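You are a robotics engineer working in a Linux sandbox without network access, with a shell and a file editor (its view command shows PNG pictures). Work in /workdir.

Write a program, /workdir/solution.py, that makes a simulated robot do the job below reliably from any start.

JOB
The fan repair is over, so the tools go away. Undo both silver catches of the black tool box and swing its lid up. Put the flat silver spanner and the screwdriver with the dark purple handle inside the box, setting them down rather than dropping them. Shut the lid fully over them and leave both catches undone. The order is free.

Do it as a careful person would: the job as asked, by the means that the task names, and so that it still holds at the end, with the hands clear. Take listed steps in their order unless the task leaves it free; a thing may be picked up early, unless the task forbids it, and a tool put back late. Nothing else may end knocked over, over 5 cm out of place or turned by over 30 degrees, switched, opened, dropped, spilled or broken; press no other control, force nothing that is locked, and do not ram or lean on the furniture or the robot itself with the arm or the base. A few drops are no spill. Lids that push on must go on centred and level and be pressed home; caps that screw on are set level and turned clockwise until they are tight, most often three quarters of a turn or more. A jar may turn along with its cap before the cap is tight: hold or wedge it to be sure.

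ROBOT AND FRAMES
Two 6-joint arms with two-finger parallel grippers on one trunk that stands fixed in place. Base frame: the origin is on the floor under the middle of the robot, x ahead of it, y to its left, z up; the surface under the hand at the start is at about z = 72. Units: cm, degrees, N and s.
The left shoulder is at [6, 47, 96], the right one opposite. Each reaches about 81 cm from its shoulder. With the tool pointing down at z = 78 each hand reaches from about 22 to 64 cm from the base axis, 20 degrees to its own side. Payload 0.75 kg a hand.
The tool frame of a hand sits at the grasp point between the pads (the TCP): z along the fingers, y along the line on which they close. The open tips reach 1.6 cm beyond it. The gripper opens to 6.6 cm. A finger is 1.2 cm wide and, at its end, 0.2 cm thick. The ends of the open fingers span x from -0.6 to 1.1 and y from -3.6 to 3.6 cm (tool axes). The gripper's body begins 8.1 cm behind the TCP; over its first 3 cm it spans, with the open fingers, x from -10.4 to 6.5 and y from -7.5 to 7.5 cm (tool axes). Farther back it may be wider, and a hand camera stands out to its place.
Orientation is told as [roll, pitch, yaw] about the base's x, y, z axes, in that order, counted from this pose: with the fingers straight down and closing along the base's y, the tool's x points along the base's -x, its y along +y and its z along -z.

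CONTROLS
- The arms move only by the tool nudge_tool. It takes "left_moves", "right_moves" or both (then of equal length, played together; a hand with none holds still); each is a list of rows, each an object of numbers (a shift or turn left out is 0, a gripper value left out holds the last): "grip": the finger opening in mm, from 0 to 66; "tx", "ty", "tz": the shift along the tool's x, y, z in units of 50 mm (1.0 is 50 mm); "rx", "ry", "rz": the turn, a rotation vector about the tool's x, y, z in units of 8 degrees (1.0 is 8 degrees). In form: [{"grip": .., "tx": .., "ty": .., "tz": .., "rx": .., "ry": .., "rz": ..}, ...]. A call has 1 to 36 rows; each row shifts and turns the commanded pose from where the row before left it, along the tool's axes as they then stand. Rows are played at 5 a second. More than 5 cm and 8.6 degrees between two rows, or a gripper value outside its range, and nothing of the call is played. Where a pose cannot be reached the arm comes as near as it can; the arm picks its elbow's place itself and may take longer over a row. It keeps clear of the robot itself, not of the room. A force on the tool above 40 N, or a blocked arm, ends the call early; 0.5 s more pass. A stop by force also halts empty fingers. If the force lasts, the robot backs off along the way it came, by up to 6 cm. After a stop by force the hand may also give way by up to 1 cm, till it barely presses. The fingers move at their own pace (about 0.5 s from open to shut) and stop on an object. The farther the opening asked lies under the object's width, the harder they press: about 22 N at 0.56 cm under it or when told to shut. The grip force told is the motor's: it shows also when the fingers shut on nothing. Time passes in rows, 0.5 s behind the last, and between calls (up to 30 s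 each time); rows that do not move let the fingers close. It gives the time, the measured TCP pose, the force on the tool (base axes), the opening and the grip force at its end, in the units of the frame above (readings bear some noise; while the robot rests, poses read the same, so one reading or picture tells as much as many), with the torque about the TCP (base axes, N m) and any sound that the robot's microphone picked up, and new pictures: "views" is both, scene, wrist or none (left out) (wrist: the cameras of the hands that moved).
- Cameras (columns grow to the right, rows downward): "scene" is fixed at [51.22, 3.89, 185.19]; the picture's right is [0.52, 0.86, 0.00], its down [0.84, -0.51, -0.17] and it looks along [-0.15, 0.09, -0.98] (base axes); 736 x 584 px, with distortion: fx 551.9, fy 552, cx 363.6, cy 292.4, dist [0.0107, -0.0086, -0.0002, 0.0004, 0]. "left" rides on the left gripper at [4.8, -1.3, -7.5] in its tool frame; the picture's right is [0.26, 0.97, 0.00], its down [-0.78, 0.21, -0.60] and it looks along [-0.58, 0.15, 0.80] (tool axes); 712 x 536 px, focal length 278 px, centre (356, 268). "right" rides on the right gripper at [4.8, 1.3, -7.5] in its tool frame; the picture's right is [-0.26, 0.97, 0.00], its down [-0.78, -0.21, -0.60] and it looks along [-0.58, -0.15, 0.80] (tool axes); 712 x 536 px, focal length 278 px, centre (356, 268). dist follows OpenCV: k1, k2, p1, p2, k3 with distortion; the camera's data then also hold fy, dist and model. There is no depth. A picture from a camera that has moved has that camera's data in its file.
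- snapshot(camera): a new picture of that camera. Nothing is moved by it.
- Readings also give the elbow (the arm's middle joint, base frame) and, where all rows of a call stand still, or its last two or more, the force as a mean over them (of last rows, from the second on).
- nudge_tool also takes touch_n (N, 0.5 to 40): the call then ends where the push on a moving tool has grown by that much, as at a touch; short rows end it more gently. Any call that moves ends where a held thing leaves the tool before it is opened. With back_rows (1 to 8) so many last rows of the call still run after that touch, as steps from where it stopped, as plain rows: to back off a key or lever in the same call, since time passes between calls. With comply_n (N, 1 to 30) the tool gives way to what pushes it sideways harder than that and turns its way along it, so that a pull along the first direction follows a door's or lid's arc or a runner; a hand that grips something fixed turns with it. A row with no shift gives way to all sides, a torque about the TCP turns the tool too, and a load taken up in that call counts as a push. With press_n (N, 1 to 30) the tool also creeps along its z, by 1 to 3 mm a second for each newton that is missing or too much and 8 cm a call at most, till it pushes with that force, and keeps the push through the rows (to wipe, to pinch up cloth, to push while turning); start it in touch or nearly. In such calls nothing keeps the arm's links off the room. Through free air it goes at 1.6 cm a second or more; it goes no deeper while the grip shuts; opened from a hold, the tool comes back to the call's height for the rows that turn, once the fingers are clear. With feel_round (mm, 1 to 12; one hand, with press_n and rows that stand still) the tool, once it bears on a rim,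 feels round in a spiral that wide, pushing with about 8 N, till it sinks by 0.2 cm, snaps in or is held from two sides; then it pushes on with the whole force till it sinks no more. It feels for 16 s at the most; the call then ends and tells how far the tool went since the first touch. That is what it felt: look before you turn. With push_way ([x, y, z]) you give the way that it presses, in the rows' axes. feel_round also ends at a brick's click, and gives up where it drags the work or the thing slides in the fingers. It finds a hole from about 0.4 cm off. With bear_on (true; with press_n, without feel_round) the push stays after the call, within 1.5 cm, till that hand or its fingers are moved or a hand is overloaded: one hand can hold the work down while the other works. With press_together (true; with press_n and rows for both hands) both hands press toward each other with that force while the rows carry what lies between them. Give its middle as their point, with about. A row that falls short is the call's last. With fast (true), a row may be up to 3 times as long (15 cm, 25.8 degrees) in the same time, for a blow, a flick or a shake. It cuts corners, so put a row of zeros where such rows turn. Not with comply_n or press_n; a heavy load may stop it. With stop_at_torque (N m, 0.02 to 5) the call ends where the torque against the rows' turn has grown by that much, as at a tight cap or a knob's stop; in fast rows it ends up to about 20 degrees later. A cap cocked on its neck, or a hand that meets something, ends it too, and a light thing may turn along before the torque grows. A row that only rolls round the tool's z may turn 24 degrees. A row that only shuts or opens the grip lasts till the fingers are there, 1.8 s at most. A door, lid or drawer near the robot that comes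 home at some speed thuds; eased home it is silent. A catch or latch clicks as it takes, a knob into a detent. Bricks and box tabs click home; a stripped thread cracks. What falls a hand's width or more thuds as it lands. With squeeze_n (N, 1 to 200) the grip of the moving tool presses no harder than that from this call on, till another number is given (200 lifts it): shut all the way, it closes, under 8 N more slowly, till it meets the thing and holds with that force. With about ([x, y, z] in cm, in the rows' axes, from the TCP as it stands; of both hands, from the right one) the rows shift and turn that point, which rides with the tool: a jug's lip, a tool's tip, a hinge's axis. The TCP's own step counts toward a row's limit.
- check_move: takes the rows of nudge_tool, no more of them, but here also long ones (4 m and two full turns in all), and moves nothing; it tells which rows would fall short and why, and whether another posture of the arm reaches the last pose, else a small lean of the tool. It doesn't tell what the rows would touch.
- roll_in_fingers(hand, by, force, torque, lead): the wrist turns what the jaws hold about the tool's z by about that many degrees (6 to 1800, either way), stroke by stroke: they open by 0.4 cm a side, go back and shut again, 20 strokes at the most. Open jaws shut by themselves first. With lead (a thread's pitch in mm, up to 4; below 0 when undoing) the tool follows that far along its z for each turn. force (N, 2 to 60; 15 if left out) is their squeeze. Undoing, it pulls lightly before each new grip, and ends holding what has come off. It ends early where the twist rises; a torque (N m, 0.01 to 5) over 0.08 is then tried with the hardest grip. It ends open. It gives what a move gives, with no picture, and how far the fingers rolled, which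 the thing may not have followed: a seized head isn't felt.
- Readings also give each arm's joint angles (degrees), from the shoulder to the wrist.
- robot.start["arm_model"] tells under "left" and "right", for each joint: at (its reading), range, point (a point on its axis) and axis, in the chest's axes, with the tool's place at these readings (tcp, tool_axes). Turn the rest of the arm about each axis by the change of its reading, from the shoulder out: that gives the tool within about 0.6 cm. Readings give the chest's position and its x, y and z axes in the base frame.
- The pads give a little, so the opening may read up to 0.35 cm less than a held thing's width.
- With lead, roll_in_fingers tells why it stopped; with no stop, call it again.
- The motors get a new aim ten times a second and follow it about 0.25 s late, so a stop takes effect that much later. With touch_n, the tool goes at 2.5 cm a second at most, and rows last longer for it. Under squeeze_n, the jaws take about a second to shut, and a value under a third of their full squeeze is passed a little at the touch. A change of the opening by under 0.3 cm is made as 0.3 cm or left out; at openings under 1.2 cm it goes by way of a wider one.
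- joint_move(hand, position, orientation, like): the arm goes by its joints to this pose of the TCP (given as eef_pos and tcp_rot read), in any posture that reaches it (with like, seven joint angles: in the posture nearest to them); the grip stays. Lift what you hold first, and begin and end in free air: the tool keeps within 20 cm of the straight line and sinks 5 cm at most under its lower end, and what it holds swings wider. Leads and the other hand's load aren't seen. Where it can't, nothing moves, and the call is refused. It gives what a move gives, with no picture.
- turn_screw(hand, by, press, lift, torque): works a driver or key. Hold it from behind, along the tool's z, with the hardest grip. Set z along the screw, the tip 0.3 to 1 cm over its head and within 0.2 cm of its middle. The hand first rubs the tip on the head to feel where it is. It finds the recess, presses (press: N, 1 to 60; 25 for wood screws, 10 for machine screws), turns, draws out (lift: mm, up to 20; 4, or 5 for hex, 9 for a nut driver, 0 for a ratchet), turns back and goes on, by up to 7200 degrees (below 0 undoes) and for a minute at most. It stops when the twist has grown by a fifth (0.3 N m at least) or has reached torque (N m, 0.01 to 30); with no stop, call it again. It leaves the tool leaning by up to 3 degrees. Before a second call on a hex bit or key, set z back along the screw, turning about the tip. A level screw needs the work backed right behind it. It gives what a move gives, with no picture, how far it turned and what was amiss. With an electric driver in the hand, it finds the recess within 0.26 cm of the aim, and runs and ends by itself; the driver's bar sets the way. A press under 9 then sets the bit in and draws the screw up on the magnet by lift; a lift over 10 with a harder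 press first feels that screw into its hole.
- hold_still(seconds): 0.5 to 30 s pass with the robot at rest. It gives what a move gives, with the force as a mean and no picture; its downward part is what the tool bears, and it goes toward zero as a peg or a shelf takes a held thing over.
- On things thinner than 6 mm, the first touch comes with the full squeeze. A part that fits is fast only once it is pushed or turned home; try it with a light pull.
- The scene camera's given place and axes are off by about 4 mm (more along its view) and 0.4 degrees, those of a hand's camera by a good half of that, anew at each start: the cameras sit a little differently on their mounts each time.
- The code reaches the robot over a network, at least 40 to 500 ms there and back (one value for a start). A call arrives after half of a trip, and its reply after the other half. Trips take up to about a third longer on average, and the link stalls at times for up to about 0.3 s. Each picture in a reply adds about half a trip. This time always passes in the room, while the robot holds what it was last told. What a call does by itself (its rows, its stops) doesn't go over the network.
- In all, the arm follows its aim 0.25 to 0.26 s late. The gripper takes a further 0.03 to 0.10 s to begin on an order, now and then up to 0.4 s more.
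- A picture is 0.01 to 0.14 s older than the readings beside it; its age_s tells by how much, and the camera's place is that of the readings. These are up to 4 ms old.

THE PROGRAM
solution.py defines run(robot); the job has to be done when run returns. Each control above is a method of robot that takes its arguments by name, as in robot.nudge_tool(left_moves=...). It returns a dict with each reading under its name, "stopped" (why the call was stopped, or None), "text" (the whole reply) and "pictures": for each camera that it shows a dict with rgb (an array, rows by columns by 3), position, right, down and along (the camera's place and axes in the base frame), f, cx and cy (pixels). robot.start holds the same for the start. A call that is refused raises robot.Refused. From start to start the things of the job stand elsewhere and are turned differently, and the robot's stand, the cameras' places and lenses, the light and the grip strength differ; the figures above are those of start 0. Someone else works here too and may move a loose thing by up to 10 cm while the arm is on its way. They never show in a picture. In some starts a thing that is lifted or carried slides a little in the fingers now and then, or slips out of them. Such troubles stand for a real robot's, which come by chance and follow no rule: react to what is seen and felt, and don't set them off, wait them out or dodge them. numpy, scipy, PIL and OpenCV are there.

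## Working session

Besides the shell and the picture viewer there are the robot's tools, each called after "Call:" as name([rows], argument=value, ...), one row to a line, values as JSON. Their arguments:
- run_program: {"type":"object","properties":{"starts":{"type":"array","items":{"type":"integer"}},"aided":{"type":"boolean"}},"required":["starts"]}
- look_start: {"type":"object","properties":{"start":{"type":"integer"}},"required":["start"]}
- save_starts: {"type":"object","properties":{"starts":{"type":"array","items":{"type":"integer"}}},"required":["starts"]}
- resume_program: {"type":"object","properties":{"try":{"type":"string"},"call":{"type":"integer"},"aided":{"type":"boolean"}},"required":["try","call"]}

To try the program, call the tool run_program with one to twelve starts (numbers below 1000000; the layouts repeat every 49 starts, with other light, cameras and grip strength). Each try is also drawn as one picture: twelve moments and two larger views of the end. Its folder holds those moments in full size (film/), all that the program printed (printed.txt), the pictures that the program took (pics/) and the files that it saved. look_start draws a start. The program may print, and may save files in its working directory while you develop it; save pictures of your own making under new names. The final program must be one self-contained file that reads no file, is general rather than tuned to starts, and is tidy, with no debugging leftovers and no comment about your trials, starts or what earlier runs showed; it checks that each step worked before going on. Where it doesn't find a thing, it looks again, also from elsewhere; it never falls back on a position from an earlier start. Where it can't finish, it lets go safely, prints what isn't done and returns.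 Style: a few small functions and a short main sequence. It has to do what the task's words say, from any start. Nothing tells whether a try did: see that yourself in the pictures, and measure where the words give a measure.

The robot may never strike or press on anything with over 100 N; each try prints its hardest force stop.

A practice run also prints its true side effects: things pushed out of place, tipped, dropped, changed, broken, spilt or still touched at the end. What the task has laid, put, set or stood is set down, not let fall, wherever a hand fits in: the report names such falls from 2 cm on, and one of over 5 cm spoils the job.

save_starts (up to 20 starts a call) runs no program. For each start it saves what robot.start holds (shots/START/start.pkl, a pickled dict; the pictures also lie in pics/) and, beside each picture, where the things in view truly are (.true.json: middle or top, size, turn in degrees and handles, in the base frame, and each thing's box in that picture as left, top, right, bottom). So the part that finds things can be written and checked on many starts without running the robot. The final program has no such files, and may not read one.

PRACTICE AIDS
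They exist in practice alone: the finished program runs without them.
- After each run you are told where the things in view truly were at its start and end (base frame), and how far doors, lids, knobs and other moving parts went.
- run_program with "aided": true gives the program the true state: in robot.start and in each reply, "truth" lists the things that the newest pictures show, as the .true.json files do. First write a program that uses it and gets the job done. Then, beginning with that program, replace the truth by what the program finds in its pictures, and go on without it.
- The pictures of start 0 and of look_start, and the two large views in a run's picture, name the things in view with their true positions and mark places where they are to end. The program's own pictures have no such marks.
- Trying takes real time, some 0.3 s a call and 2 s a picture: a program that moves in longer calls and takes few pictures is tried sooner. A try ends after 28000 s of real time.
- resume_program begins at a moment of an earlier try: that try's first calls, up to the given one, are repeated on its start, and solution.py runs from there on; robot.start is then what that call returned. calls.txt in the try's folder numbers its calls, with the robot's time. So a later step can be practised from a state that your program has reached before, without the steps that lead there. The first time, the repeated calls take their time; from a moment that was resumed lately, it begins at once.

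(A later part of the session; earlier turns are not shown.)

View /workdir/v/a.png

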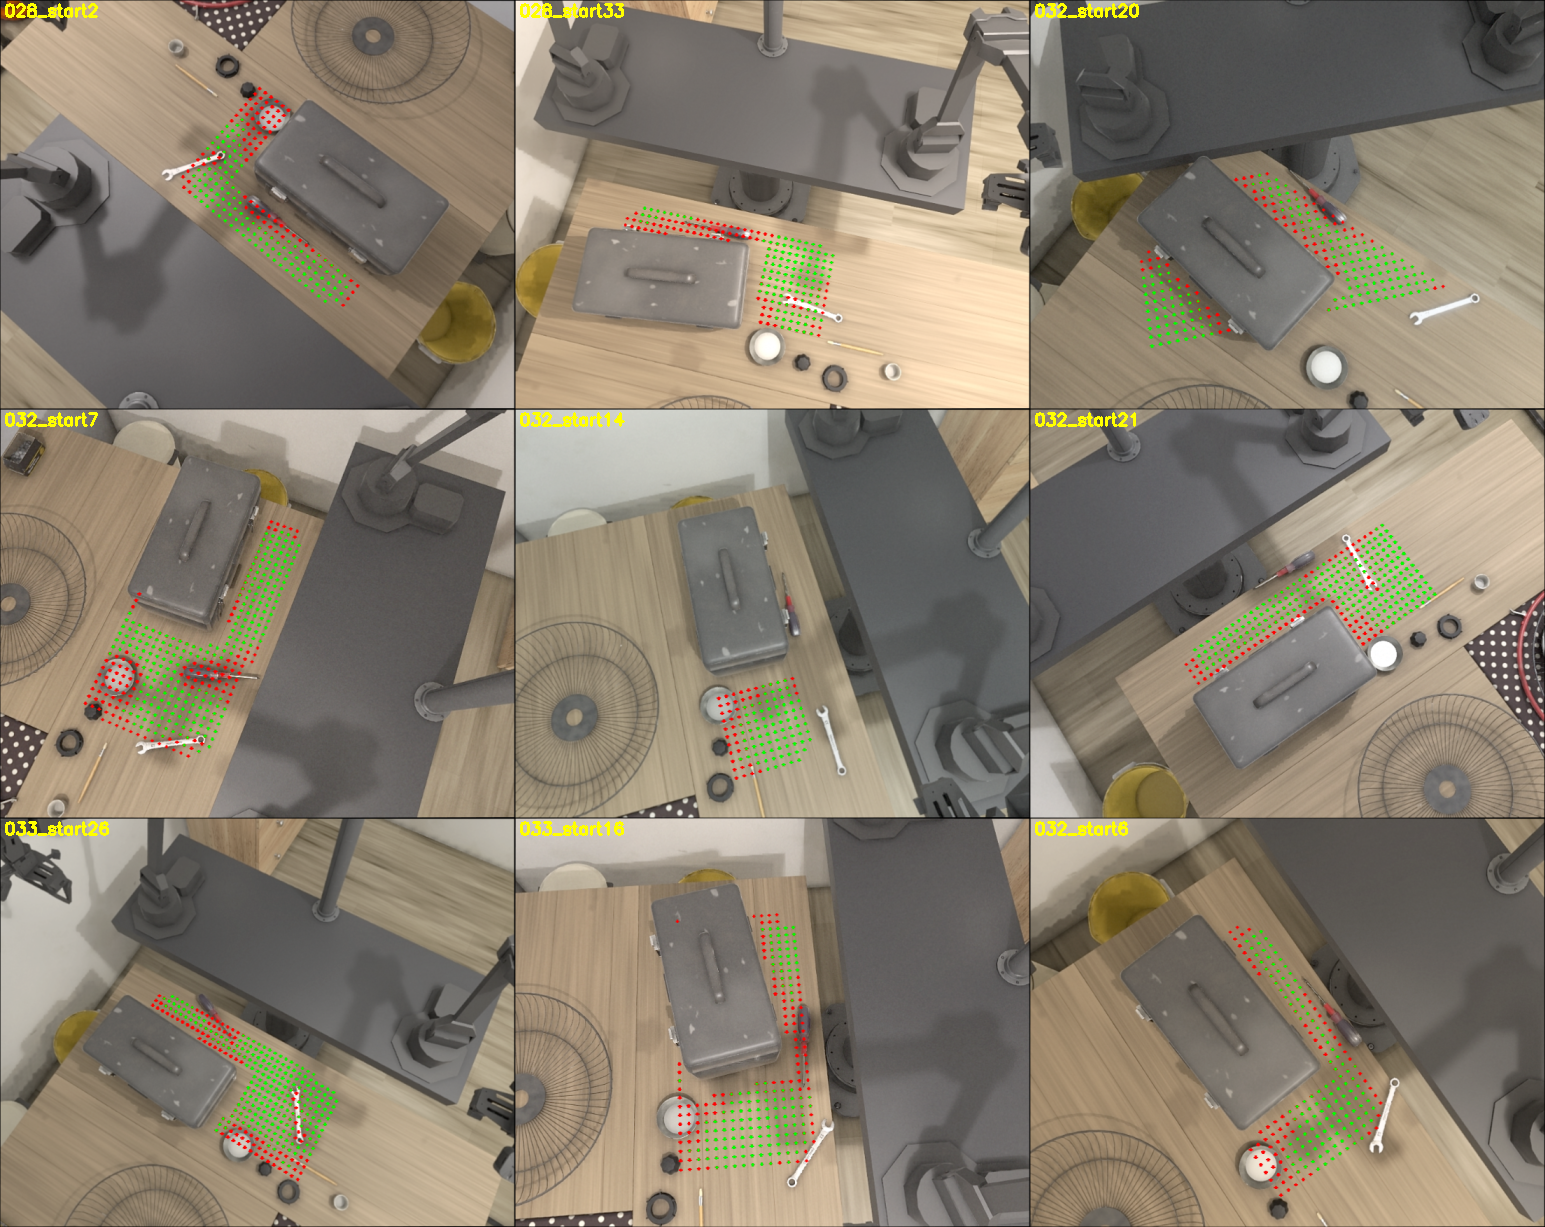

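```bash
cd /workdir; cat src/p1.py
```

```text
"""Put the spanner and the screwdriver away in the tool box. Units: cm and degrees."""
import itertools

import cv2
import numpy as np
from scipy.ndimage import map_coordinates
from scipy.spatial.transform import Rotation

X, Y, Z = 0, 1, 2
TABLE = 72.0


class Unfinished(Exception):
    """A step of the job could not be done."""


# ---------------------------------------------------------------- geometry

def shift(x=0.0, y=0.0, z=0.0):
    """Translations as 4x4 matrices; the arguments broadcast."""
    offset = np.stack(np.broadcast_arrays(x, y, z), -1)
    pose = np.tile(np.eye(4), offset.shape[:-1] + (1, 1))
    pose[..., :3, 3] = offset
    return pose


def rot(axis, angle):
    """Rotations about X, Y or Z as 4x4 matrices."""
    i, j = (axis + 1) % 3, (axis + 2) % 3
    pose = np.tile(np.eye(4), np.shape(angle) + (1, 1))
    pose[..., i, i] = pose[..., j, j] = np.cos(np.radians(angle))
    pose[..., j, i] = np.sin(np.radians(angle))
    pose[..., i, j] = -pose[..., j, i]
    return pose


def small_pose(values):
    return shift(*values[:3]) @ rot(X, values[3]) @ rot(Y, values[4]) @ rot(Z, values[5])


def place(pose, points):
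    """Points (n, 3) of a frame, seen from outside it."""
    return np.asarray(points, float) @ np.swapaxes(pose[..., :3, :3], -1, -2) + pose[..., None, :3, 3]


def unit(vectors):
    return vectors / np.linalg.norm(vectors, axis=-1, keepdims=True)


def angle_of(y, x):
    return np.degrees(np.arctan2(y, x))


def wrapped(angle):
    return (angle + 180) % 360 - 180


def step_size(step):
    """Length of a motion in cm, 2.5 degrees of turn counting as 1 cm."""
    turn = np.degrees(np.arccos(np.clip((np.trace(step, axis1=-2, axis2=-1) - 2) / 2, -1, 1)))
    return np.maximum(np.linalg.norm(step[..., :3, 3], axis=-1), turn / 2.5)


def fraction(step, share):
    part = shift(*share * step[:3, 3])
    part[:3, :3] = Rotation.from_rotvec(share * Rotation.from_matrix(step[:3, :3]).as_rotvec()).as_matrix()
    return part


def resampled(points, lengths):
    """Evenly spaced points on a polyline, at most one unit of the given segment lengths apart."""
    along = np.r_[0, np.cumsum(lengths + 1e-6)]
    stops = np.linspace(0, along[-1], int(along[-1]) + 2)
    return np.stack([np.interp(stops, along, column) for column in points.T], -1)


def grid(*axes):
    """All combinations of the given values, one flat array per axis."""
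    return [a.ravel() for a in np.meshgrid(*axes, indexing="ij")]


def choices(*axes):
    """Like grid, as columns that broadcast against the steps of a path."""
    return [column[:, None] for column in grid(*axes)]


inverse = np.linalg.inv

# ---------------------------------------------------------------- the arms

LOWEST = np.array([-45, -55, 27, -168, 12, -168])
HIGHEST = np.array([95, 66, 150, 168, 121, 168])
PARKED = np.array([-15, -20, 91, 0, 109, -15.0])
HAND_LENGTH, TIP = 19.97, 1.6


def link_poses(side, q):
    """Frames of the upper arm, the forearm and the tool; side is 1 (right) or -1 (left)."""
    q = np.moveaxis(np.asarray(q, float), -1, 0)
    upper = shift(6, -47 * side, 96) @ rot(Z, side * q[0]) @ rot(Y, q[1])
    fore = upper @ shift(5.95, 0, 30) @ rot(Y, q[2])
    wrist = fore @ shift(z=30) @ rot(Z, side * q[3]) @ rot(Y, q[4]) @ rot(Z, side * q[5])
    return upper, fore, wrist @ shift(z=HAND_LENGTH)


def joints_for(side, tool):
    """Joint angles that give these tool poses; NaN where there are none."""
    x, y, z = np.moveaxis((tool @ shift(z=-HAND_LENGTH))[..., :3, 3] - [6, -47 * side, 96], -1, 0)
    upper, kink = np.hypot(5.95, 30), angle_of(5.95, 30)
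    bend = np.arccos(np.clip((x * x + y * y + z * z - upper ** 2 - 900) / (60 * upper), -1, 1))
    waist, elbow = angle_of(y, x), np.degrees(bend) + kink
    shoulder = angle_of(np.hypot(x, y), z) - angle_of(30 * np.sin(bend), upper + 30 * np.cos(bend)) - kink
    rest = rot(Y, -shoulder - elbow) @ rot(Z, -waist) @ tool
    q = np.stack([side * waist, shoulder, elbow, side * angle_of(rest[..., 1, 2], rest[..., 0, 2]),
                  np.degrees(np.arccos(np.clip(rest[..., 2, 2], -1, 1))),
                  side * angle_of(rest[..., 2, 1], -rest[..., 2, 0])], -1)
    return np.where(((q >= LOWEST) & (q <= HIGHEST)).all(-1, keepdims=True), q, np.nan)


def gravity_load(q):
    """Rough gravity torque on each joint, in N m."""
    _, shoulder, elbow, roll, pitch, _ = np.moveaxis(np.radians(q), -1, 0)
    fore = shoulder + elbow
    hand = np.sin(fore) * np.cos(pitch) + np.cos(fore) * np.cos(roll) * np.sin(pitch)
    at_elbow = 3.3 * np.sin(fore) + 0.65 * hand
    at_shoulder = at_elbow + 5.7 * np.sin(shoulder) + 1.1 * np.cos(shoulder)
    return at_shoulder[..., None] * np.eye(6)[1] + at_elbow[..., None] * np.eye(6)[2]


def servo_lag(q, way):
    """How far the command leads the joints while they move the given way (-1 to 1)."""
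    load = gravity_load(q)
    return way * ([0.15, 0.5, 0.25, 0.25, 0.27, 0.18] + 0.09 * abs(load)) - load * [0, 0.22, 0.13, 0, 0, 0]


class Arm:
    """One arm, moved in true joint angles: reading errors and joint friction are made up for."""

    def __init__(self, robot, hand):
        self.robot, self.hand, self.side = robot, hand, 1 if hand == "right" else -1
        self.errors = np.zeros(14)      # joint offsets (6), sag (2), camera mount (6)
        self.reply, self.heard = robot.start, ""
        self.command, self.way = self.tool, np.zeros(6)
        self.grip, self.jams = 6.6, []      # jams: tool poses at which the hand met something unforeseen

    @property
    def reading(self):
        return np.delete(self.reply[self.hand + "_joint angles"], 2)

    @property
    def gap(self):
        return self.reply[self.hand + "_finger_gap"]

    @property
    def joints(self):
        return self.corrected(self.reading, self.errors)

    @property
    def tool(self):
        return link_poses(self.side, self.joints)[2]

    @staticmethod
    def corrected(reading, errors):
        return reading + errors[:6] + gravity_load(reading) * np.r_[0, errors[6:8], 0, 0, 0]

    def camera_pose(self, reading, errors):
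        mount = shift(4.8, 1.3 * self.side, -7.5) @ rot(Z, 90 + 14.83 * self.side) @ rot(X, -36.65)
        return link_poses(self.side, self.corrected(reading, errors))[2] @ small_pose(errors[8:]) @ mount

    def follow(self, path, grips=None, pace=2.5, free=True, **options):
        """Go through joint waypoints, about pace cm a row. Tells whether the arm got through."""
        grips = np.r_[self.grip, np.broadcast_to(self.grip if grips is None else grips, len(path))]
        points = np.c_[np.vstack([self.joints, path]), grips, np.pad(np.broadcast_to(pace, len(path)), (1, 0), "edge")]
        points = resampled(points, abs(np.diff(points, axis=0)).max(1) / 2)
        tools = link_poses(self.side, points[:, :6])[2]
        steps = np.maximum(step_size(inverse(tools[:-1]) @ tools[1:]), abs(np.diff(points, axis=0)).max(1) / 3)
        points = resampled(points, steps / points[1:, 7])
        for first in range(0, len(points) - 1, 32):
            if not self.play(points[first:first + 33], free, **(options if first + 33 >= len(points) else {})):
                return False
        return True

    def play(self, points, free, **options):
        """One call of the robot; in free air its reply also corrects the tracked command."""
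        rows = []
        for before, point in zip(points, points[1:]):
            q = point[:6]
            self.way = np.clip(self.way + (q - before[:6]) / 0.12, -1, 1)
            goal = link_poses(self.side, 2 * q - self.corrected(q, self.errors) + servo_lag(q, self.way))[2]
            step = inverse(self.command) @ goal
            step = fraction(step, min(1, 3.3 / (step_size(step) + 1e-9)))
            self.command = self.command @ step
            turn = Rotation.from_matrix(step[:3, :3]).as_rotvec(degrees=True)
            values = np.r_[step[:3, 3] / 5, turn / 8, np.clip(10 * point[6], 0, 66)]
            rows.append(dict(zip(("tx", "ty", "tz", "rx", "ry", "rz", "grip"), values.tolist())))
        self.grip = points[-1, 6]
        self.reply = self.robot.nudge_tool(**{self.hand + "_moves": rows + [{}] * 2}, **options)
        self.heard += "".join(line for line in self.reply["text"].splitlines() if "heard" in line)
        slip = inverse(self.command) @ link_poses(self.side, self.reading + servo_lag(self.reading, self.way))[2]
        if self.reply["stopped"] or step_size(slip) > 4:
            self.command, self.way = link_poses(self.side, self.reading)[2], np.zeros(6)
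            return False
        if free:
            self.command = self.command @ fraction(slip, 0.8 * min(1, 1.5 / (step_size(slip) + 1e-9)))
        return True

    def short_of(self, q):
        """How far the fingertips are from their place at a joint pose."""
        return np.linalg.norm((self.tool - link_poses(self.side, q)[2]) @ [0, 0, TIP, 1])

    def settle(self, q, within=0.12):
        """Home in on a joint pose in free air."""
        for _ in range(3):
            if self.short_of(q) > within:
                self.follow([q])


# ---------------------------------------------------------------- keeping clear

def hand_shape(gap, fingers=5):
    """Balls (x, y, z, radius) that cover the hand, in the tool frame; fewer finger sections leave out the tips."""
    balls = [(0, 0, z, 3.6) for z in (-13, -17, -20)] + [(5, 0, -8, 2.0), (-8, 0, -10.5, 2.6), (-7, 0, -13, 3.2)]
    balls += [(x, y, -9.8, 1.8) for x in (-1.2, 1.2) for y in (-5.9, -3, 0, 3, 5.9)]
    for back, thick, half in ((8, 2.4, 3.3), (6, 2.4, 3.0), (3.5, 1.6, 1.9), (1.5, 0.8, 1.1), (0.15, 0.3, 0.6))[:fingers]:
        balls += [(0.2 + i * (half - thick / 2), j * (gap + thick) / 2, TIP - back, thick / 2)
                  for i in (-1, 1) for j in (-1, 1)]
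    return np.array(balls)


def block(frame, low, high):
    """An obstacle: the inverse of its centre's pose, and its half sizes."""
    low, high = np.array(low, float), np.array(high, float)
    return np.float32(inverse(frame @ shift(*(low + high) / 2))), np.float32((high - low)[:, None] / 2)


def distance(blocks, points):
    """Distance of points (..., n, 3) from the nearest obstacle."""
    columns, nearest = np.ascontiguousarray(points.reshape(-1, 3).T, np.float32), np.float32(np.inf)
    for to_block, half in blocks:
        out = abs(to_block[:3, :3] @ columns + to_block[:3, 3:]) - half
        nearest = np.minimum(nearest, np.sqrt((np.maximum(out, 0) ** 2).sum(0)) + np.minimum(out.max(0), 0))
    return nearest.reshape(points.shape[:-1])


def clearance(side, q, shape, blocks):
    """Least room between the obstacles and the arm with this hand shape; -9 out of reach."""
    _, fore, tool = link_poses(side, q)
    points = np.concatenate([place(tool, shape[:, :3]), place(fore, [(0, 0, z) for z in range(0, 30, 5)])], -2)
    return np.nan_to_num((distance(blocks, points) - np.r_[shape[:, 3], [3.8] * 6]).min(-1), nan=-9)


ROBOT = [block(np.eye(4), (-30, -60, 78), (18, 60, 83.5)), block(np.eye(4), (-25, -8, 78), (-8, 8, 200))]
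WALLS = [block(np.eye(4), (-50, -120, 0), (150, -76, 200)), block(np.eye(4), (-50, 85, 0), (150, 120, 200))]


def table_top(height=0.0):
    return [block(np.eye(4), (-50, -120, 0), (150, 120, TABLE + height))]


def route(side, start, goal, shape, blocks):
    """Joint waypoints to the goal that keep 3 cm of room, or as much as the ends have, or at need less."""
    rng, share = np.random.default_rng(0), np.linspace(0, 1, 33)[1:-1]
    weights = np.maximum(1 - abs(3 * share[:, None] - np.arange(4)), 0)
    at_start, at_goal = clearance(side, [start, goal], shape, blocks)
    near_ends = np.minimum(at_start + 12 * share, at_goal + 12 * (1 - share))
    for room, less in ((3, 0.3), (2.5, 0.8), (2, 1.2)):
        for spread in (0, 8, 16, 16, 30, 30, 45, 45):
            vias = np.array([2 * start + goal, start + 2 * goal]) / 3
            vias = vias + spread * (rng.normal(size=(150, 1, 6)) + 0.6 * rng.normal(size=(150, 2, 6)))
            vias = np.clip(vias[:150 if spread else 1], LOWEST, HIGHEST)
            ways = np.concatenate([np.tile(start, (len(vias), 1, 1)), vias, np.tile(goal, (len(vias), 1, 1))], 1)
            ways = ways[(clearance(side, weights @ ways, shape, blocks) >= np.minimum(room, near_ends) - less).all(1)]
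            if len(ways):
                return ways[np.linalg.norm(np.diff(ways, axis=1), axis=2).sum(1).argmin(), 1:]
        if start is not PARKED and goal is not PARKED:
            return np.vstack([route(side, start, PARKED, shape, blocks), route(side, PARKED, goal, shape, blocks)])
    raise Unfinished("there is no free way for an arm")


def travel(arm, goal, blocks, grip=None, load=(), **options):
    """Move through free air to a joint pose."""
    shape = np.vstack([hand_shape(arm.gap), hand_shape(arm.gap if grip is None else grip), *load])
    for pace in (2.5, 1.2, 1.2):
        if arm.follow(route(arm.side, arm.joints, goal, shape, blocks), grip, pace, **options):
            return
    raise Unfinished(f"the {arm.hand} arm is held up on its way")


def path_costs(arm, tools, shape, blocks, room=0.3):
    """How hard these tool paths (paths, poses, 4, 4) are on the arm; infinite where the reach or the room is lacking."""
    q = joints_for(arm.side, tools)
    strain = np.maximum(1 - np.minimum(q - LOWEST, HIGHEST - q) / [10, 10, 20, 20, 20, 20], 0).sum(-1).max(-1)
    jump = abs(np.diff(q, axis=1)).max((1, 2))
    costs = np.where(jump < 30, 2 * strain + jump / 30, np.inf)
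    spare = clearance(arm.side, q[jump < 30], shape, blocks).min(-1) - room
    costs[jump < 30] += np.where(spare < 0, np.inf, np.maximum(1.5 - spare, 0) ** 2)
    for jam in arm.jams:
        costs += 6 * np.exp(-(step_size(inverse(jam) @ tools).min(-1) / 7) ** 2)
    return costs


def best_path(arms, tools, cost, shape, blocks):
    """The easiest of these tool paths as (cost, arm, joint path); no arm if none can be followed."""
    costs = cost + np.array([path_costs(arm, tools, shape, blocks) for arm in arms])
    hand, index = np.unravel_index(costs.argmin(), costs.shape)
    return costs.min(), arms[hand] if costs.min() < np.inf else None, joints_for(arms[hand].side, tools[index])
```

```bash
cd /workdir; cat src/p2.py src/p3.py
```

```text
# ---------------------------------------------------------------- pictures

class View:
    """A picture; a hand's picture keeps the arm and its joint readings."""

    def __init__(self, picture, arm=None):
        self.arm, self.reading = arm, arm and arm.reading
        self.rgb = picture["rgb"]
        self.lens = np.array([[picture["f"], 0, picture["cx"] - 0.5],
                              [0, picture.get("fy", picture["f"]), picture["cy"] - 0.5], [0, 0, 1]])
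        if "dist" in picture:
            self.rgb = cv2.undistort(self.rgb, self.lens, np.array(picture["dist"]))
        self.told = shift(*picture["position"])
        self.told[:3, :3] = np.column_stack([picture["right"], picture["down"], picture["along"]])
        self.pose = arm.camera_pose(arm.reading, arm.errors) if arm else self.told
        self.logs = np.log(cv2.GaussianBlur(self.rgb.astype(np.float32), (0, 0), 0.7) + 4)
        self.warmth, self.light = self.logs[..., 0] - self.logs[..., 2], self.logs.mean(-1)

    def pixels(self, points):
        seen = place(inverse(self.pose), points) @ self.lens.T
        return seen[..., :2] / np.maximum(seen[..., 2:], 1e-3)

    def rays(self, pixels):
        return unit(np.c_[pixels, np.ones(len(pixels))] @ inverse(self.lens).T)

    def unhidden(self, pixels):
        """Which pixels the open fingers leave free."""
        return (pixels[..., 1] < 175) | (abs(pixels[..., 0] - 356) < 70) | (self.arm is None)

    def sample(self, image, pixels):
        """Values at these pixels; NaN outside the picture and on the fingers."""
        values = map_coordinates(image, [pixels[..., 1], pixels[..., 0]], order=1, cval=np.nan)
        return np.where(self.unhidden(pixels), values, np.nan)


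def fit(misses, values, sigmas, tolerance, means):
    """Two robust Gauss-Newton steps; misses beyond the tolerance count less and less."""
    for _ in range(2):
        now = misses(values)
        weights = 1 / np.hypot(tolerance, now) / np.sqrt(2)
        slopes = np.array([misses(values + 1e-3 * step) - now for step in np.diag(sigmas)]) * weights / 1e-3
        pull = slopes @ (weights * now) + (values - means) / sigmas
        values = values - sigmas * np.linalg.solve(slopes @ slopes.T + np.eye(len(values)), pull)
    return values


def turned(poses, vectors):
    return (poses[..., :3, :3] @ vectors[..., None])[..., 0]


def joined(parts):
    return [np.concatenate(column) for column in zip(*parts)]


# ---------------------------------------------------------------- finding the box

HINGE = shift(-10.7, 0, 84.4)       # in the box's frame: x out of its front, z the height
BODY_PROFILE = [(0.8, 72), (0.35, 84.3)]       # (inset from 40 x 21 cm, height)
LID_PROFILE = [(0, 84.4), (0.4, 88.5), (0.56, 89.1), (1.0, 89.54), (1.6, 89.7)]
OPEN_LID_PROFILE = np.add(LID_PROFILE, (0.25, 0))
SHUT, OPEN = 0, 105
CATCH_PIVOT, CATCH_SPACING = shift(10.7, 0, 82.3), 11.2


def flat_pose(values):
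    return shift(values[0], values[1]) @ rot(Z, values[2])


def lid_swing(angle):
    """The motion of the lid in the box's frame."""
    return HINGE @ rot(Y, -np.asarray(angle)) @ inverse(HINGE)


def outline(eye, lid, count):
    """Points on the box's silhouette from an eye (box frame), their edges' directions and outward normals."""
    parts = []
    for swing, profile in [(0, BODY_PROFILE), (lid, OPEN_LID_PROFILE)] if lid else [(0, BODY_PROFILE[:1] + LID_PROFILE)]:
        rings = place(lid_swing(swing), [[(i * (10.5 - inset), j * (20 - inset), z)
                                          for i, j in ((1, 1), (-1, 1), (-1, -1), (1, -1))] for inset, z in profile])
        starts, edges = rings.reshape(-1, 3), (np.roll(rings, 1, axis=1) - rings).reshape(-1, 3)
        normals = unit(np.cross(starts - eye, edges))
        normals *= np.sign(normals @ (eye - starts.mean(0)))[:, None]
        outer = (normals @ (starts - eye).T).max(1) < 1e-6
        parts.append(joined([((starts + share * edges)[outer], edges[outer], normals[outer])
                             for share in np.linspace(0.14, 0.86, count)]))
    if lid:
        parts = [[column[((own[0] - eye) @ other[2].T).max(1) > 2] for column in own] for own, other in (parts, parts[::-1])]
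    return joined(parts)


def find_edges(view, box, lid, reach):
    """Look across the outline for the step from box to background: points, directions and the rays that saw them."""
    points, edges, normals = outline(place(inverse(box), view.pose[None, :3, 3])[0], lid, 24)
    pixels = view.pixels(place(box, points))
    across = unit(view.pixels(place(box, points + 0.05 * normals)) - pixels)
    steps = np.arange(-reach - 1, reach + 1.1, 0.25)
    profile = view.sample(view.warmth + 0.3 * view.light, pixels[:, None] + steps[:, None] * across[:, None])
    rise = np.nan_to_num(profile[:, 8:] - profile[:, :-8])
    seen = rise.max(1) > 0.14
    return points[seen], edges[seen], view.rays(pixels + steps[4:-4][rise.argmax(1), None] * across)[seen]


def edge_misses(cameras, points, edges, rays):
    """By how many pixels the rays pass the box's edges, for cameras in the box's frame."""
    return 278 * (unit(np.cross(turned(cameras, rays), edges)) * unit(points - cameras[..., :3, 3])).sum(1)


def find_box(view, lid, near, spread, turn):
    """The box as (x, y, heading) around a guess in a scene picture, and the share of its outline that shows."""
    x, y = grid(near[0] + np.arange(-spread, spread + 1), near[1] + np.arange(-spread, spread + 1))
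    best = (-np.inf,)
    for heading in near[2] + np.arange(-turn, turn + 1, 3):
        eye = place(inverse(flat_pose((*near[:2], heading))), view.pose[None, :3, 3])[0]
        points, _, normals = outline(eye, lid, 6)
        outside, inside = (view.sample(view.warmth + 0.3 * view.light,
                                       view.pixels(place(flat_pose((x, y, heading)), points + out * normals)))
                           for out in (0.9, -0.9))
        steps = np.clip((outside - inside) / 0.35, -0.3, 1)
        scores = np.nansum(steps, 1) / len(points)
        top = scores.argmax()
        best = max(best, (scores[top], x[top], y[top], heading, np.nanmean(steps[top])))
    box = np.array(best[1:4], float)
    for reach in (9, 6, 4, 2, 2):
        found = find_edges(view, flat_pose(box), lid, reach)
        found = [column[found[0][:, Z] > TABLE + 1] for column in found]    # the walls mirror the table at their foot
        box = fit(lambda at: edge_misses(inverse(flat_pose(at)) @ view.pose, *found), box, np.ones(3), reach / 8, box)
    return box, best[4]


def catch_shine(views, box):
    """How much brighter than the wall beside them the places of the shut catches look."""
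    shines = [0.0]
    for view, y in itertools.product(views, (-CATCH_SPACING, CATCH_SPACING)):
        spots = place(flat_pose(box), [(11.7, y, 84), (10.5, y / 2, 83), (10.5, y * 1.5, 83)])
        if unit(view.pose[:3, 3] - spots[0]) @ flat_pose(box)[:3, 0] > 0.35:
            light = view.sample(view.light, view.pixels(spots))
            shines.append(light[0] - light[1:].max())
    return np.nanmedian(shines)


# ---------------------------------------------------------------- calibration

ARM_SIGMAS = np.r_[1, 0.6, 0.6, 4, 1.5, 2, 0.04, 0.1, [0.25] * 3, [0.3] * 3]
SCENE_SIGMAS = np.r_[0.4, 0.4, 1.2, [0.4] * 3]


def features(view):
    """SIFT features as rays and descriptors."""
    grey = (255 * (cv2.cvtColor(view.rgb, cv2.COLOR_RGB2GRAY) / 255) ** 0.6).astype(np.uint8)
    spots, looks = cv2.SIFT_create(2000, contrastThreshold=0.012).detectAndCompute(grey, None)
    pixels = np.array([spot.pt for spot in spots]) - 0.25
    keep = view.unhidden(pixels)
    return view.rays(pixels[keep]), np.sqrt(looks / looks.sum(1, keepdims=True))[keep]


def matches(views):
    """Pairs of rays to the same spot: first views, their rays, second views, their rays."""
    found, poses, pairs = [features(view) for view in views], np.array([view.pose for view in views]), []
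    for i, j in zip(*np.triu_indices(len(views), 1)):
        gaps = np.sqrt(np.maximum(2 - 2 * found[i][1] @ found[j][1].T, 0))
        best, two = gaps.argmin(1), np.partition(gaps, 1, axis=1)
        sure = (two[:, 0] < 0.78 * two[:, 1]) & (gaps.argmin(0)[best] == np.arange(len(best)))
        pair = np.full(sure.sum(), i), found[i][0][sure], np.full(sure.sum(), j), found[j][0][best[sure]]
        near = abs(ray_misses(poses, *pair)) < 50
        pairs.append([column[near & (near.sum() >= 8)] for column in pair])
    return joined(pairs)


def ray_misses(poses, i, first, j, second):
    """By how many pixels matched rays pass each other."""
    base, first, second = unit(poses[i, :3, 3] - poses[j, :3, 3]), turned(poses[i], first), turned(poses[j], second)
    across = np.cross(base, first), np.cross(base, second)
    return 278 * (across[0] * second).sum(1) / np.sqrt((across[0] ** 2 + across[1] ** 2).sum(1))


def calibrate(arms, views, scene, box):
    """Fit both arms' errors, the scene camera's and the box's place to all pictures.

    The views come arm by arm. Gives the scene camera's pose, the box and the median miss in pixels."""
    readings = [np.reshape([view.reading for view in views if view.arm is arm], (-1, 6)) for arm in arms]
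    pairs, views = matches(views), views + [scene]

    def cameras(values):
        hands = [arm.camera_pose(*known) for arm, *known in zip(arms, readings, values[:28].reshape(2, 14))]
        return np.concatenate(hands + [[scene.told @ small_pose(values[28:34])]])

    def misses(values):
        poses = cameras(values)
        in_box = inverse(flat_pose(values[34:])) @ poses
        return np.r_[ray_misses(poses, *pairs), edge_misses(in_box[seen_by], *edges)]

    values = means = np.r_[np.zeros(34), box]
    for tolerance, reach in ((12, 0), (6, 0), (3, 0), (1.5, 0), (0.8, 0), (4, 16), (2, 8), (1, 4), (0.6, 2.5), (0.5, 2.5)):
        for view, pose in zip(views, cameras(values)):
            view.pose = pose
        found = [find_edges(view, flat_pose(values[34:]), SHUT, reach) for view in (views if reach else [scene])]
        edges = joined(found)
        seen_by = np.repeat(np.arange(-len(found), 0), [len(part[0]) for part in found])
        values = fit(misses, values, np.r_[ARM_SIGMAS, ARM_SIGMAS, SCENE_SIGMAS, 2, 2, 2], tolerance, means)
    arms[0].errors, arms[1].errors = values[:28].reshape(2, 14)
    for view, pose in zip(views, cameras(values)):
        view.pose = pose
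    return values[34:], np.median(abs(misses(values)))


# ---------------------------------------------------------------- paths at the box

DOWN = rot(Y, 180)
PAD = shift(0.25, 0, TIP)       # the middle between the fingertips' ends


def box_blocks(box, lid, undone=()):
    """The box's walls, its catches, and its lid with the lip and the handle, as obstacles."""
    blocks = [block(box @ rot(Z, turn), (out - 0.6, -half, TABLE), (out, half, 84.3))
              for turn, out, half in ((0, 10.2, 19.7), (90, 19.7, 10.2), (180, 10.2, 19.7), (270, 19.7, 10.2))]
    blocks += [block(box @ shift(y=side * CATCH_SPACING), (10.5, -1.9, 80), (15.6, 1.9, 82.5) if side in undone else (12.3, 1.9, 86.5))
               for side in (-1, 1)]
    if lid is not None:
        blocks += [block(box @ lid_swing(lid), (-10.2, -19.8, 84.4), (10.2, 19.8, 89.7)),
                   block(box @ lid_swing(lid), (10.2, -13, 84.4), (11.2, 13, 86.5)),
                   block(box @ lid_swing(lid), (-1.1, -8, 89.7), (1.1, 8, 91.7))]
    return blocks


def keyframes(*rows):
    """The columns of a table of key poses, with steps put in between."""
    return resampled(np.array(rows, float), np.full(len(rows) - 1, 2.0 - 1e-3)).T


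def catch_paths(box, side):
    """Shut fingertips slide down the lid behind a catch's tab and lever it out and down."""
    out, up, late = np.array([(1.2, 8.5, 0), (0.3, 6.6, 0), (-0.1, 5.3, 0), (-0.1, 4.3, 0), (0.2, 3.2, 0), (1.5, 2.7, 0.3),
                              (2.7, 1.9, 0.6), (3.6, 0.5, 1), (3.9, -1.3, 1), (4.1, 1.5, 1), (4.1, 5, 1), (3.5, 9, 1)]).T
    tilt, more, last_lean, roll, twist = choices(np.arange(-30, 31, 10), [0, 4, 8], [-5, 0, 5, 12], [90, -90], [-30, 0, 30])
    lean = (4 + abs(tilt) / 5 + more) * (1 - late) + last_lean * late
    tips = box @ CATCH_PIVOT @ shift(out, side * CATCH_SPACING, up) @ rot(X, tilt) @ rot(Y, lean)
    cost = abs(tilt) / 30 + (8 - more) / 4 + (12 - last_lean) / 20 + abs(twist) / 60
    return tips @ rot(Z, roll + late * twist) @ DOWN @ inverse(PAD), cost.ravel()


# Key poses of the lower fingertip at the lid's front edge:
# lid angle, distance out from the edge and up from it, depth under it, the hand's turn against the lid, finger gap.
LIFT_BY_LIP = [(0, 4, -0.7, 0, -15, 6.6), (0, -0.2, -0.7, 0, -15, 6.6), (1, -0.2, 0, 0, -22, 6.6), (5, -0.3, 0, 0, -28, 6.6)]
SWING_BY_RIM = [(8, -0.3, 0, 1.2, -18, 6.6), (15, -0.3, 0, 1.8, -10, 6.6), (27, -0.3, 0, 2, 5, 6.6),
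                (40, -0.1, 0, 2, 22, 6.6), (50, 0.1, 0, 2, 35, 5), (52, 0.5, 1, 2, 42, 0), (57, 0.4, 0.55, 2, 55, 0),
                (62, 0.3, 0.2, 2, 70, 0), *[(angle, -0.1, 0, 2.2, 84, 0) for angle in (67, 80, 92, 104)],
                (104, -2.1, 0, 2.2, 84, 4), (104, -2.1, 0, -3.5, 84, 4)]
LOWER_BY_LIP = [(4, -0.2, 0, 0, -23, 6.6), (1, 0, 0, 0, -22, 6.6), (0, 0.4, -0.3, 0, -20, 6.6), (0, 4, -0.3, 0, -20, 6.6)]


def rim_paths(box, keys):
    """One finger carries the lid by its lip, then by its rim; near upright the jaws pinch its front wall."""
    angle, out, up, depth, turn, gap = keys
    yaw, last_yaw, spot, roll = choices(np.arange(-45, 46, 15), np.arange(-45, 46, 15), [-15, -7, 0, 7, 15], [0, 180])
    cost = abs(yaw) / 45 + abs(last_yaw) / 90 + abs(spot) / 10
    yaw = yaw + (last_yaw - yaw) * np.minimum(angle / 63, 1)
    touch = box @ lid_swing(angle) @ shift(10.5 + out, spot * np.interp(angle, (25, 58), (0, 1)), 84.4 + up) @ rot(Y, turn)
    tips = touch @ shift(0.6 * abs(np.sin(np.radians(yaw))) - depth, 0, gap / 2) @ rot(Z, yaw)
    return tips @ rot(Y, -90) @ rot(Z, 90 + roll) @ inverse(PAD), cost.ravel()


def handle_paths(box, motions):
    """The jaws come down on the carry handle, take it through the motions (box frame) and draw back."""
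    tilt, lean, spot, roll = choices(np.arange(-50, 51, 10), [0, 10, 20], [-4, 0, 4], [90, -90])
    cost = abs(tilt) / 100 + lean / 15 + abs(spot) / 20
    back = np.r_[4, np.zeros(len(motions)), 4]
    motions = np.concatenate([motions[:1], motions, motions[-1:]])
    grasp = box @ motions @ shift(0, spot, 91.2) @ rot(Y, lean) @ shift(z=0.6 * abs(np.sin(np.radians(tilt))) + lean / 50 - 1.1)
    return grasp @ rot(X, tilt) @ shift(z=back) @ rot(Z, roll) @ DOWN @ inverse(PAD), cost.ravel()


def fork_paths(box, goal):
    """The open jaws straddle the carry handle, twist against it and so slide the box to the goal."""
    share, twist, back = keyframes((0, 60, 5), (0, 60, 0), (0, 33, 0), (0.5, 33, 0), (1, 33, 0), (1, 60, 0), (1, 60, 5))
    tilt, spot, roll = choices(np.arange(-40, 41, 10), [-2, 0, 2], [0, 180])
    way = 1 if goal[2] > box[2] else -1
    fork = flat_pose((box + share[:, None] * (goal - box)).T) @ shift(0, spot, 91.2) @ rot(Z, -way * twist) @ rot(Y, tilt)
    tips = fork @ shift(z=back + abs(tilt) / 200 - 1.1)
    return tips @ rot(Z, roll) @ DOWN @ inverse(PAD), (abs(tilt) / 40 + abs(spot) / 4).ravel()


def viewpoints(arm, target, blocks, spread, slant, nearest, farthest):
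    """Joint poses in free air whose camera sees a place near the target (x, y, z) past the fingers."""
    draws = np.random.default_rng(1).uniform((-spread, -spread, 0, 0, nearest, 0), (spread, spread, 360, 1, farthest, 360), (6000, 6))
    x, y, around, aslant, away, roll = draws.T
    cameras = shift(*target) @ shift(x, y) @ rot(Z, around) @ rot(Y, 180 - slant * aslant ** 0.5) @ shift(z=-away)
    mount = inverse(arm.tool) @ arm.camera_pose(arm.reading, arm.errors)
    q = joints_for(arm.side, cameras @ rot(Z, roll) @ rot(X, -22) @ inverse(mount))
    return q[clearance(arm.side, q, hand_shape(6.6), blocks) > 2.5]


def lookouts(arm, box, blocks, count=10):
    """A short tour of varied viewpoints round the box."""
    q = viewpoints(arm, (*box[:2], 89), blocks, 10, 60, 24, 42)
    q = q[q[:, 2] > 42][:4 * count]
    if len(q) < count:
        return []
    gaps = np.linalg.norm((q[:, None] - q) / [0.6, 0.8, 1, 1.2, 1, 2.5], axis=2)
    chosen = [np.linalg.norm(q - arm.joints, axis=1).argmin()]
    while len(chosen) < count:
        chosen.append(gaps[chosen].min(0).argmax())
    tour = [chosen.pop(0)]
    while chosen:
        tour.append(chosen.pop(np.linalg.norm(q[chosen] - q[tour[-1]], axis=1).argmin()))
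    return q[tour]
```

```bash
cd /workdir; cat src/p4.py src/p45.py
```

```text
# ---------------------------------------------------------------- finding the tools

CELL = 0.25
SEEN = 0.42     # the least score of a tool that is really there


def silver(red, green, blue):
    return (red + green + blue) / 3 - 2 * np.maximum(red - blue - 0.15, 0)


def scarlet(red, green, blue):
    return red - np.maximum(green, blue)


def purple(red, green, blue):
    return 6 * np.minimum((red + blue) / 2 - green, 0.3 - (red - green) / 2)


class Tool:
    """A tool along its own x. Stripes (colour, from, to, width) tell its look, balls (x, radius) its shape."""

    def __init__(self, name, height, width, balance, rolls, stripes, balls):
        self.name, self.height, self.width, self.balance, self.stripes = name, height, width, balance, stripes
        self.opening, self.rolls = width + 1.8, rolls
        self.shape = np.array([(x, 0, 0, radius) for x, radius in balls])
        self.spot, self.stowed = None, False    # spot: where it was last seen, as x, y, heading

    def held_by(self, arm):
        return abs(arm.gap - self.width) < 0.75

    def seen_at(self, spot):
        """A tool that looks the same from both ends keeps the heading it had."""
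        if self.spot is not None and not self.balance and abs(wrapped(spot[2] - self.spot[2])) > 90:
            spot = spot + (0, 0, 180)
        self.spot = spot

    def balls_in(self, frame):
        return place(inverse(frame) @ flat_pose(self.spot) @ shift(z=TABLE + self.height), self.shape[:, :3])


def rolls_up_to(most, step, cost):
    """Sideways tilts of the hand, each with its cost."""
    return [(roll, cost * (roll / most) ** 2) for roll in range(-most, most + 1, step)]


def tools_to_put_away():
    return [Tool("spanner", 0.4, 1.5, 0.0, rolls_up_to(9, 3, 12), [(silver, x, x + 4.5, 1.5) for x in (-6.9, -2.4, 2.1)],
                 [(-7.5, 1.2), (-5, 0.8), (-2.5, 0.8), (0, 0.8), (2.5, 0.8), (5, 0.9), (7.2, 1.5)]),
            Tool("screwdriver", 1.4, 2.6, -4.5, rolls_up_to(40, 5, 1.5), [(purple, -9, -3.5, 2.6), (scarlet, -0.7, 2, 1.3)],
                 [(-8.3, 1.4), (-6, 1.4), (-4, 1.4), (-2, 1.1), (1, 0.7), (4, 0.4), (7, 0.4), (9.3, 0.4)])]


def top_view(view, frame, reach):
    """Log colours of a square of the frame's xy plane, rows along its y."""
    x, y = np.meshgrid(*[np.arange(-reach, reach + CELL / 2, CELL)] * 2)
    pixels = view.pixels(place(frame, np.stack([x, y, 0 * x], -1)))
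    return np.array([view.sample(view.logs[..., channel], pixels) for channel in range(3)])


def find_tool(view, tool, near=(45, 0), reach=66):
    """The likeliest (x, y, heading) of a lying tool, and how well its stripes stand out from both their sides.

    In a search round the tool's last spot, a fainter match is enough at that very spot."""
    logs = top_view(view, shift(*near[:2], TABLE + tool.height), reach)
    maps = {colour: colour(*logs) for colour, *_ in tool.stripes}
    maps = {colour: np.fmax(values, np.nanmedian(values)) for colour, values in maps.items()}
    middle, best = reach / CELL, (0.0, None)
    favour = np.where(np.hypot(*np.indices(logs[0].shape) - middle) < 3 / CELL * (near is tool.spot), 1.6, 1)
    for heading in range(0, 360, 3):
        turn = cv2.getRotationMatrix2D((middle, middle), heading, 1)
        turned_maps = {colour: cv2.warpAffine(values, turn, values.shape, borderMode=cv2.BORDER_REPLICATE)
                       for colour, values in maps.items()}
        score = favour ** len(tool.stripes)
        for colour, start, end, width in tool.stripes:
            mean = cv2.blur(turned_maps[colour], (round((end - start) / CELL) | 1, round(0.85 * width / CELL) | 1))
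            sides = np.maximum(*(np.roll(mean, round(side * (width / 2 + 1.7) / CELL), 0) for side in (-1, 1)))
            score = score * np.roll(np.maximum(mean - sides, 0), -round((start + end) / 2 / CELL), 1)
        _, top, _, cell = cv2.minMaxLoc(score)
        x, y, _ = place(flat_pose((*near[:2], heading)), [(*CELL * (np.array(cell) - middle), 0)])[0]
        if top > best[0] and 17 < x < 70 and -56 < y < 62:
            best = top, np.array([x, y, heading])
    return best[1], best[0] ** (1 / len(tool.stripes))


# ---------------------------------------------------------------- paths at the tools

HOLDS = np.transpose(grid(np.arange(-40, 41, 10), [0, 180]))      # the hand's lean along a tool, and its flip
FLOOR = TABLE + 0.4     # inside the box
SET_ASIDE_COST = 4


class Surface:
    """A level surface, the resting poses that are to be tried on it, and the things that lie there."""
    REACH = 55

    def __init__(self, frame, rests, tools):
        self.frame, self.rests, self.tools = frame, rests, tools
        self.eye, self.room = np.array([0, 0, 100]), np.full((1, 1), 10.0)

    def cells(self, points):
        """Where points of the surface's frame show on it from the camera, as (column, row) of its map."""
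        behind = self.eye + (points - self.eye) * self.eye[Z] / (self.eye[Z] - points[..., 2:])
        return (behind[..., :2] + self.REACH) / CELL

    def lookup(self, image, points):
        return map_coordinates(image, np.moveaxis(self.cells(points), -1, 0)[::-1], order=1, mode="nearest")

    def hidden_by(self, corners):
        """A map of what a body with these corners hides from the camera."""
        hull = cv2.convexHull(np.int32(self.cells(place(inverse(self.frame), corners))))
        return cv2.fillConvexPoly(np.zeros([round(2 * self.REACH / CELL) + 1] * 2, np.uint8), hull, 1)

    def map_things(self, view, screen):
        """Map the room round all that stands out by tint or brightness, or is hidden by the screen's corners."""
        to_surface, logs = inverse(self.frame), top_view(view, self.frame, self.REACH)
        self.eye, light = place(to_surface, view.pose[None, :3, 3])[0], logs.mean(0)
        usual = [np.nanmedian(self.lookup(channel, place(to_surface, self.rests[:, :3, 3]))) for channel in logs - light]
        odd = ~(np.linalg.norm(logs - light - np.reshape(usual, (3, 1, 1)), axis=0) < 0.2)
        for kind in (cv2.MORPH_TOPHAT, cv2.MORPH_BLACKHAT):
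            odd |= cv2.morphologyEx(np.nan_to_num(light), kind, np.ones((17, 17))) > 0.4
        odd = cv2.morphologyEx(np.uint8(odd), cv2.MORPH_OPEN, np.ones((2, 2)))
        for tool in self.tools:
            cv2.polylines(odd, [np.int32(self.cells(tool.balls_in(self.frame)))], False, 0, round(4 / CELL))
        self.room = CELL * cv2.distanceTransform(1 - (odd | self.hidden_by(screen)), cv2.DIST_L2, 5)

    def crowding(self, poses, shape):
        """How deep a shape at these poses reaches into other things; tall things count as rare, flat tools for little."""
        points, size = place(inverse(self.frame) @ poses, shape[:, :3]), shape[:, 3] + 0.8
        likely = np.clip(1.6 - (points[..., Z] - shape[:, 3]) / 6, 0, 1)
        depth = likely * np.maximum(size - self.lookup(self.room, points), 0)
        for tool in self.tools:
            gaps = np.linalg.norm(points[..., None, :] - tool.balls_in(self.frame), axis=-1) - tool.shape[:, 3]
            depth += tool.height ** 2 * np.maximum(size - gaps.min(-1), 0)
        return depth.sum(-1)

    def free_rests(self, tool, blocks, most_crowding):
        """The resting poses in which the tool fits between the obstacles and the other things."""
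        poses = self.rests @ shift(z=tool.height)
        room = (distance(blocks, place(poses, tool.shape[:, :3])) - tool.shape[:, 3]).min(-1)
        return self.rests[(room > 1) & (self.crowding(poses, tool.shape) < most_crowding)]


def across_grain(view):
    """The heading across the table's grain, away from the robot."""
    slope_y, slope_x = np.gradient(cv2.GaussianBlur(top_view(view, shift(50, 10, TABLE), 30).mean(0), (0, 0), 1))
    return np.angle(np.nanmean(np.exp(2j * np.arctan2(slope_y, slope_x))), deg=True) / 2


def way_to_edge(view, frame):
    """How far the table is seen to go on along the frame's x: up to the first long and clear step in colour."""
    red, green, blue = top_view(view, frame, 30)[..., round(30 / CELL):]
    bands = np.array([cv2.blur(np.nan_to_num(band), (2, 21)) for band in (green, 3 * (red - green), 3 * (green - blue))])
    steps = np.linalg.norm(bands[..., 5:] - bands[..., :-5], axis=0) + np.isnan(green[:, 5:])
    return CELL * np.r_[np.median(steps, axis=0) > 0.11, True].argmax()


def hand_paths(tool, rests, hold, roll):
    """The hand comes down to a tool that rests at these poses, at last along its fingers, until a tip bears on the surface."""
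    lean, flip = hold
    (lean_sin, roll_sin), (lean_cos, roll_cos) = np.sin(np.radians([lean, roll])), np.cos(np.radians([lean, roll]))
    sink = ((tool.height - (tool.width / 2 + 0.2) * abs(roll_sin)) / roll_cos - 0.6 * abs(lean_sin)) / lean_cos
    grasp = shift(tool.balance, 0, tool.height) @ rot(X, roll) @ rot(Y, lean) @ rot(Z, flip) @ shift(z=-sink)
    up = np.array([13, 9, 6, 2.5, 0])
    return rests[..., None, :, :] @ (shift(0, -np.clip(up, 0, 1.3) * roll_sin / roll_cos, up) @ grasp @ DOWN @ inverse(PAD))


def held_shape(tool, hold):
    """The tool's balls in the frame of the hand that holds it."""
    in_hand = inverse(hand_paths(tool, np.eye(4), hold, 0)[-1]) @ shift(z=tool.height)
    return np.c_[place(in_hand, tool.shape[:, :3]), tool.shape[:, 3]]


class Handling:
    """What it costs to take a tool up or set it down, for each arm, hold and resting pose, at the best roll."""

    def __init__(self, arms, tool, rests, rolls, blocks, room, surface=None):
        self.rests = rests
        costs = np.full((len(arms), len(HOLDS), len(rests), len(rolls)), np.inf)
        hand, body = hand_shape(tool.opening), hand_shape(0, 0)
        for (i, hold), (j, (roll, cost)) in itertools.product(enumerate(HOLDS), enumerate(rolls)):
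            if (place(hand_paths(tool, np.eye(4), hold, roll)[-1], body[:, :3])[:, Z] - body[:, 3]).min() > 1.7:
                paths, shape = hand_paths(tool, rests, hold, roll), np.vstack([hand, held_shape(tool, hold)])
                costs[:, i, :, j] = [path_costs(arm, paths[:, [0, 2, 3, 4]], shape, blocks, room) for arm in arms]
                costs[:, i, :, j] += (hold[0] / 30) ** 2 + cost
                if surface:
                    reached = np.isfinite(costs[:, i, :, j]).any(0)
                    costs[:, i, reached, j] += surface.crowding(paths[reached, -1], hand) / 2
        if surface:
            costs += 1.5 * surface.crowding(rests @ shift(z=tool.height), tool.shape)[:, None]
        self.costs, self.rolls = costs.min(-1), np.array(rolls)[costs.argmin(-1), 0]
```

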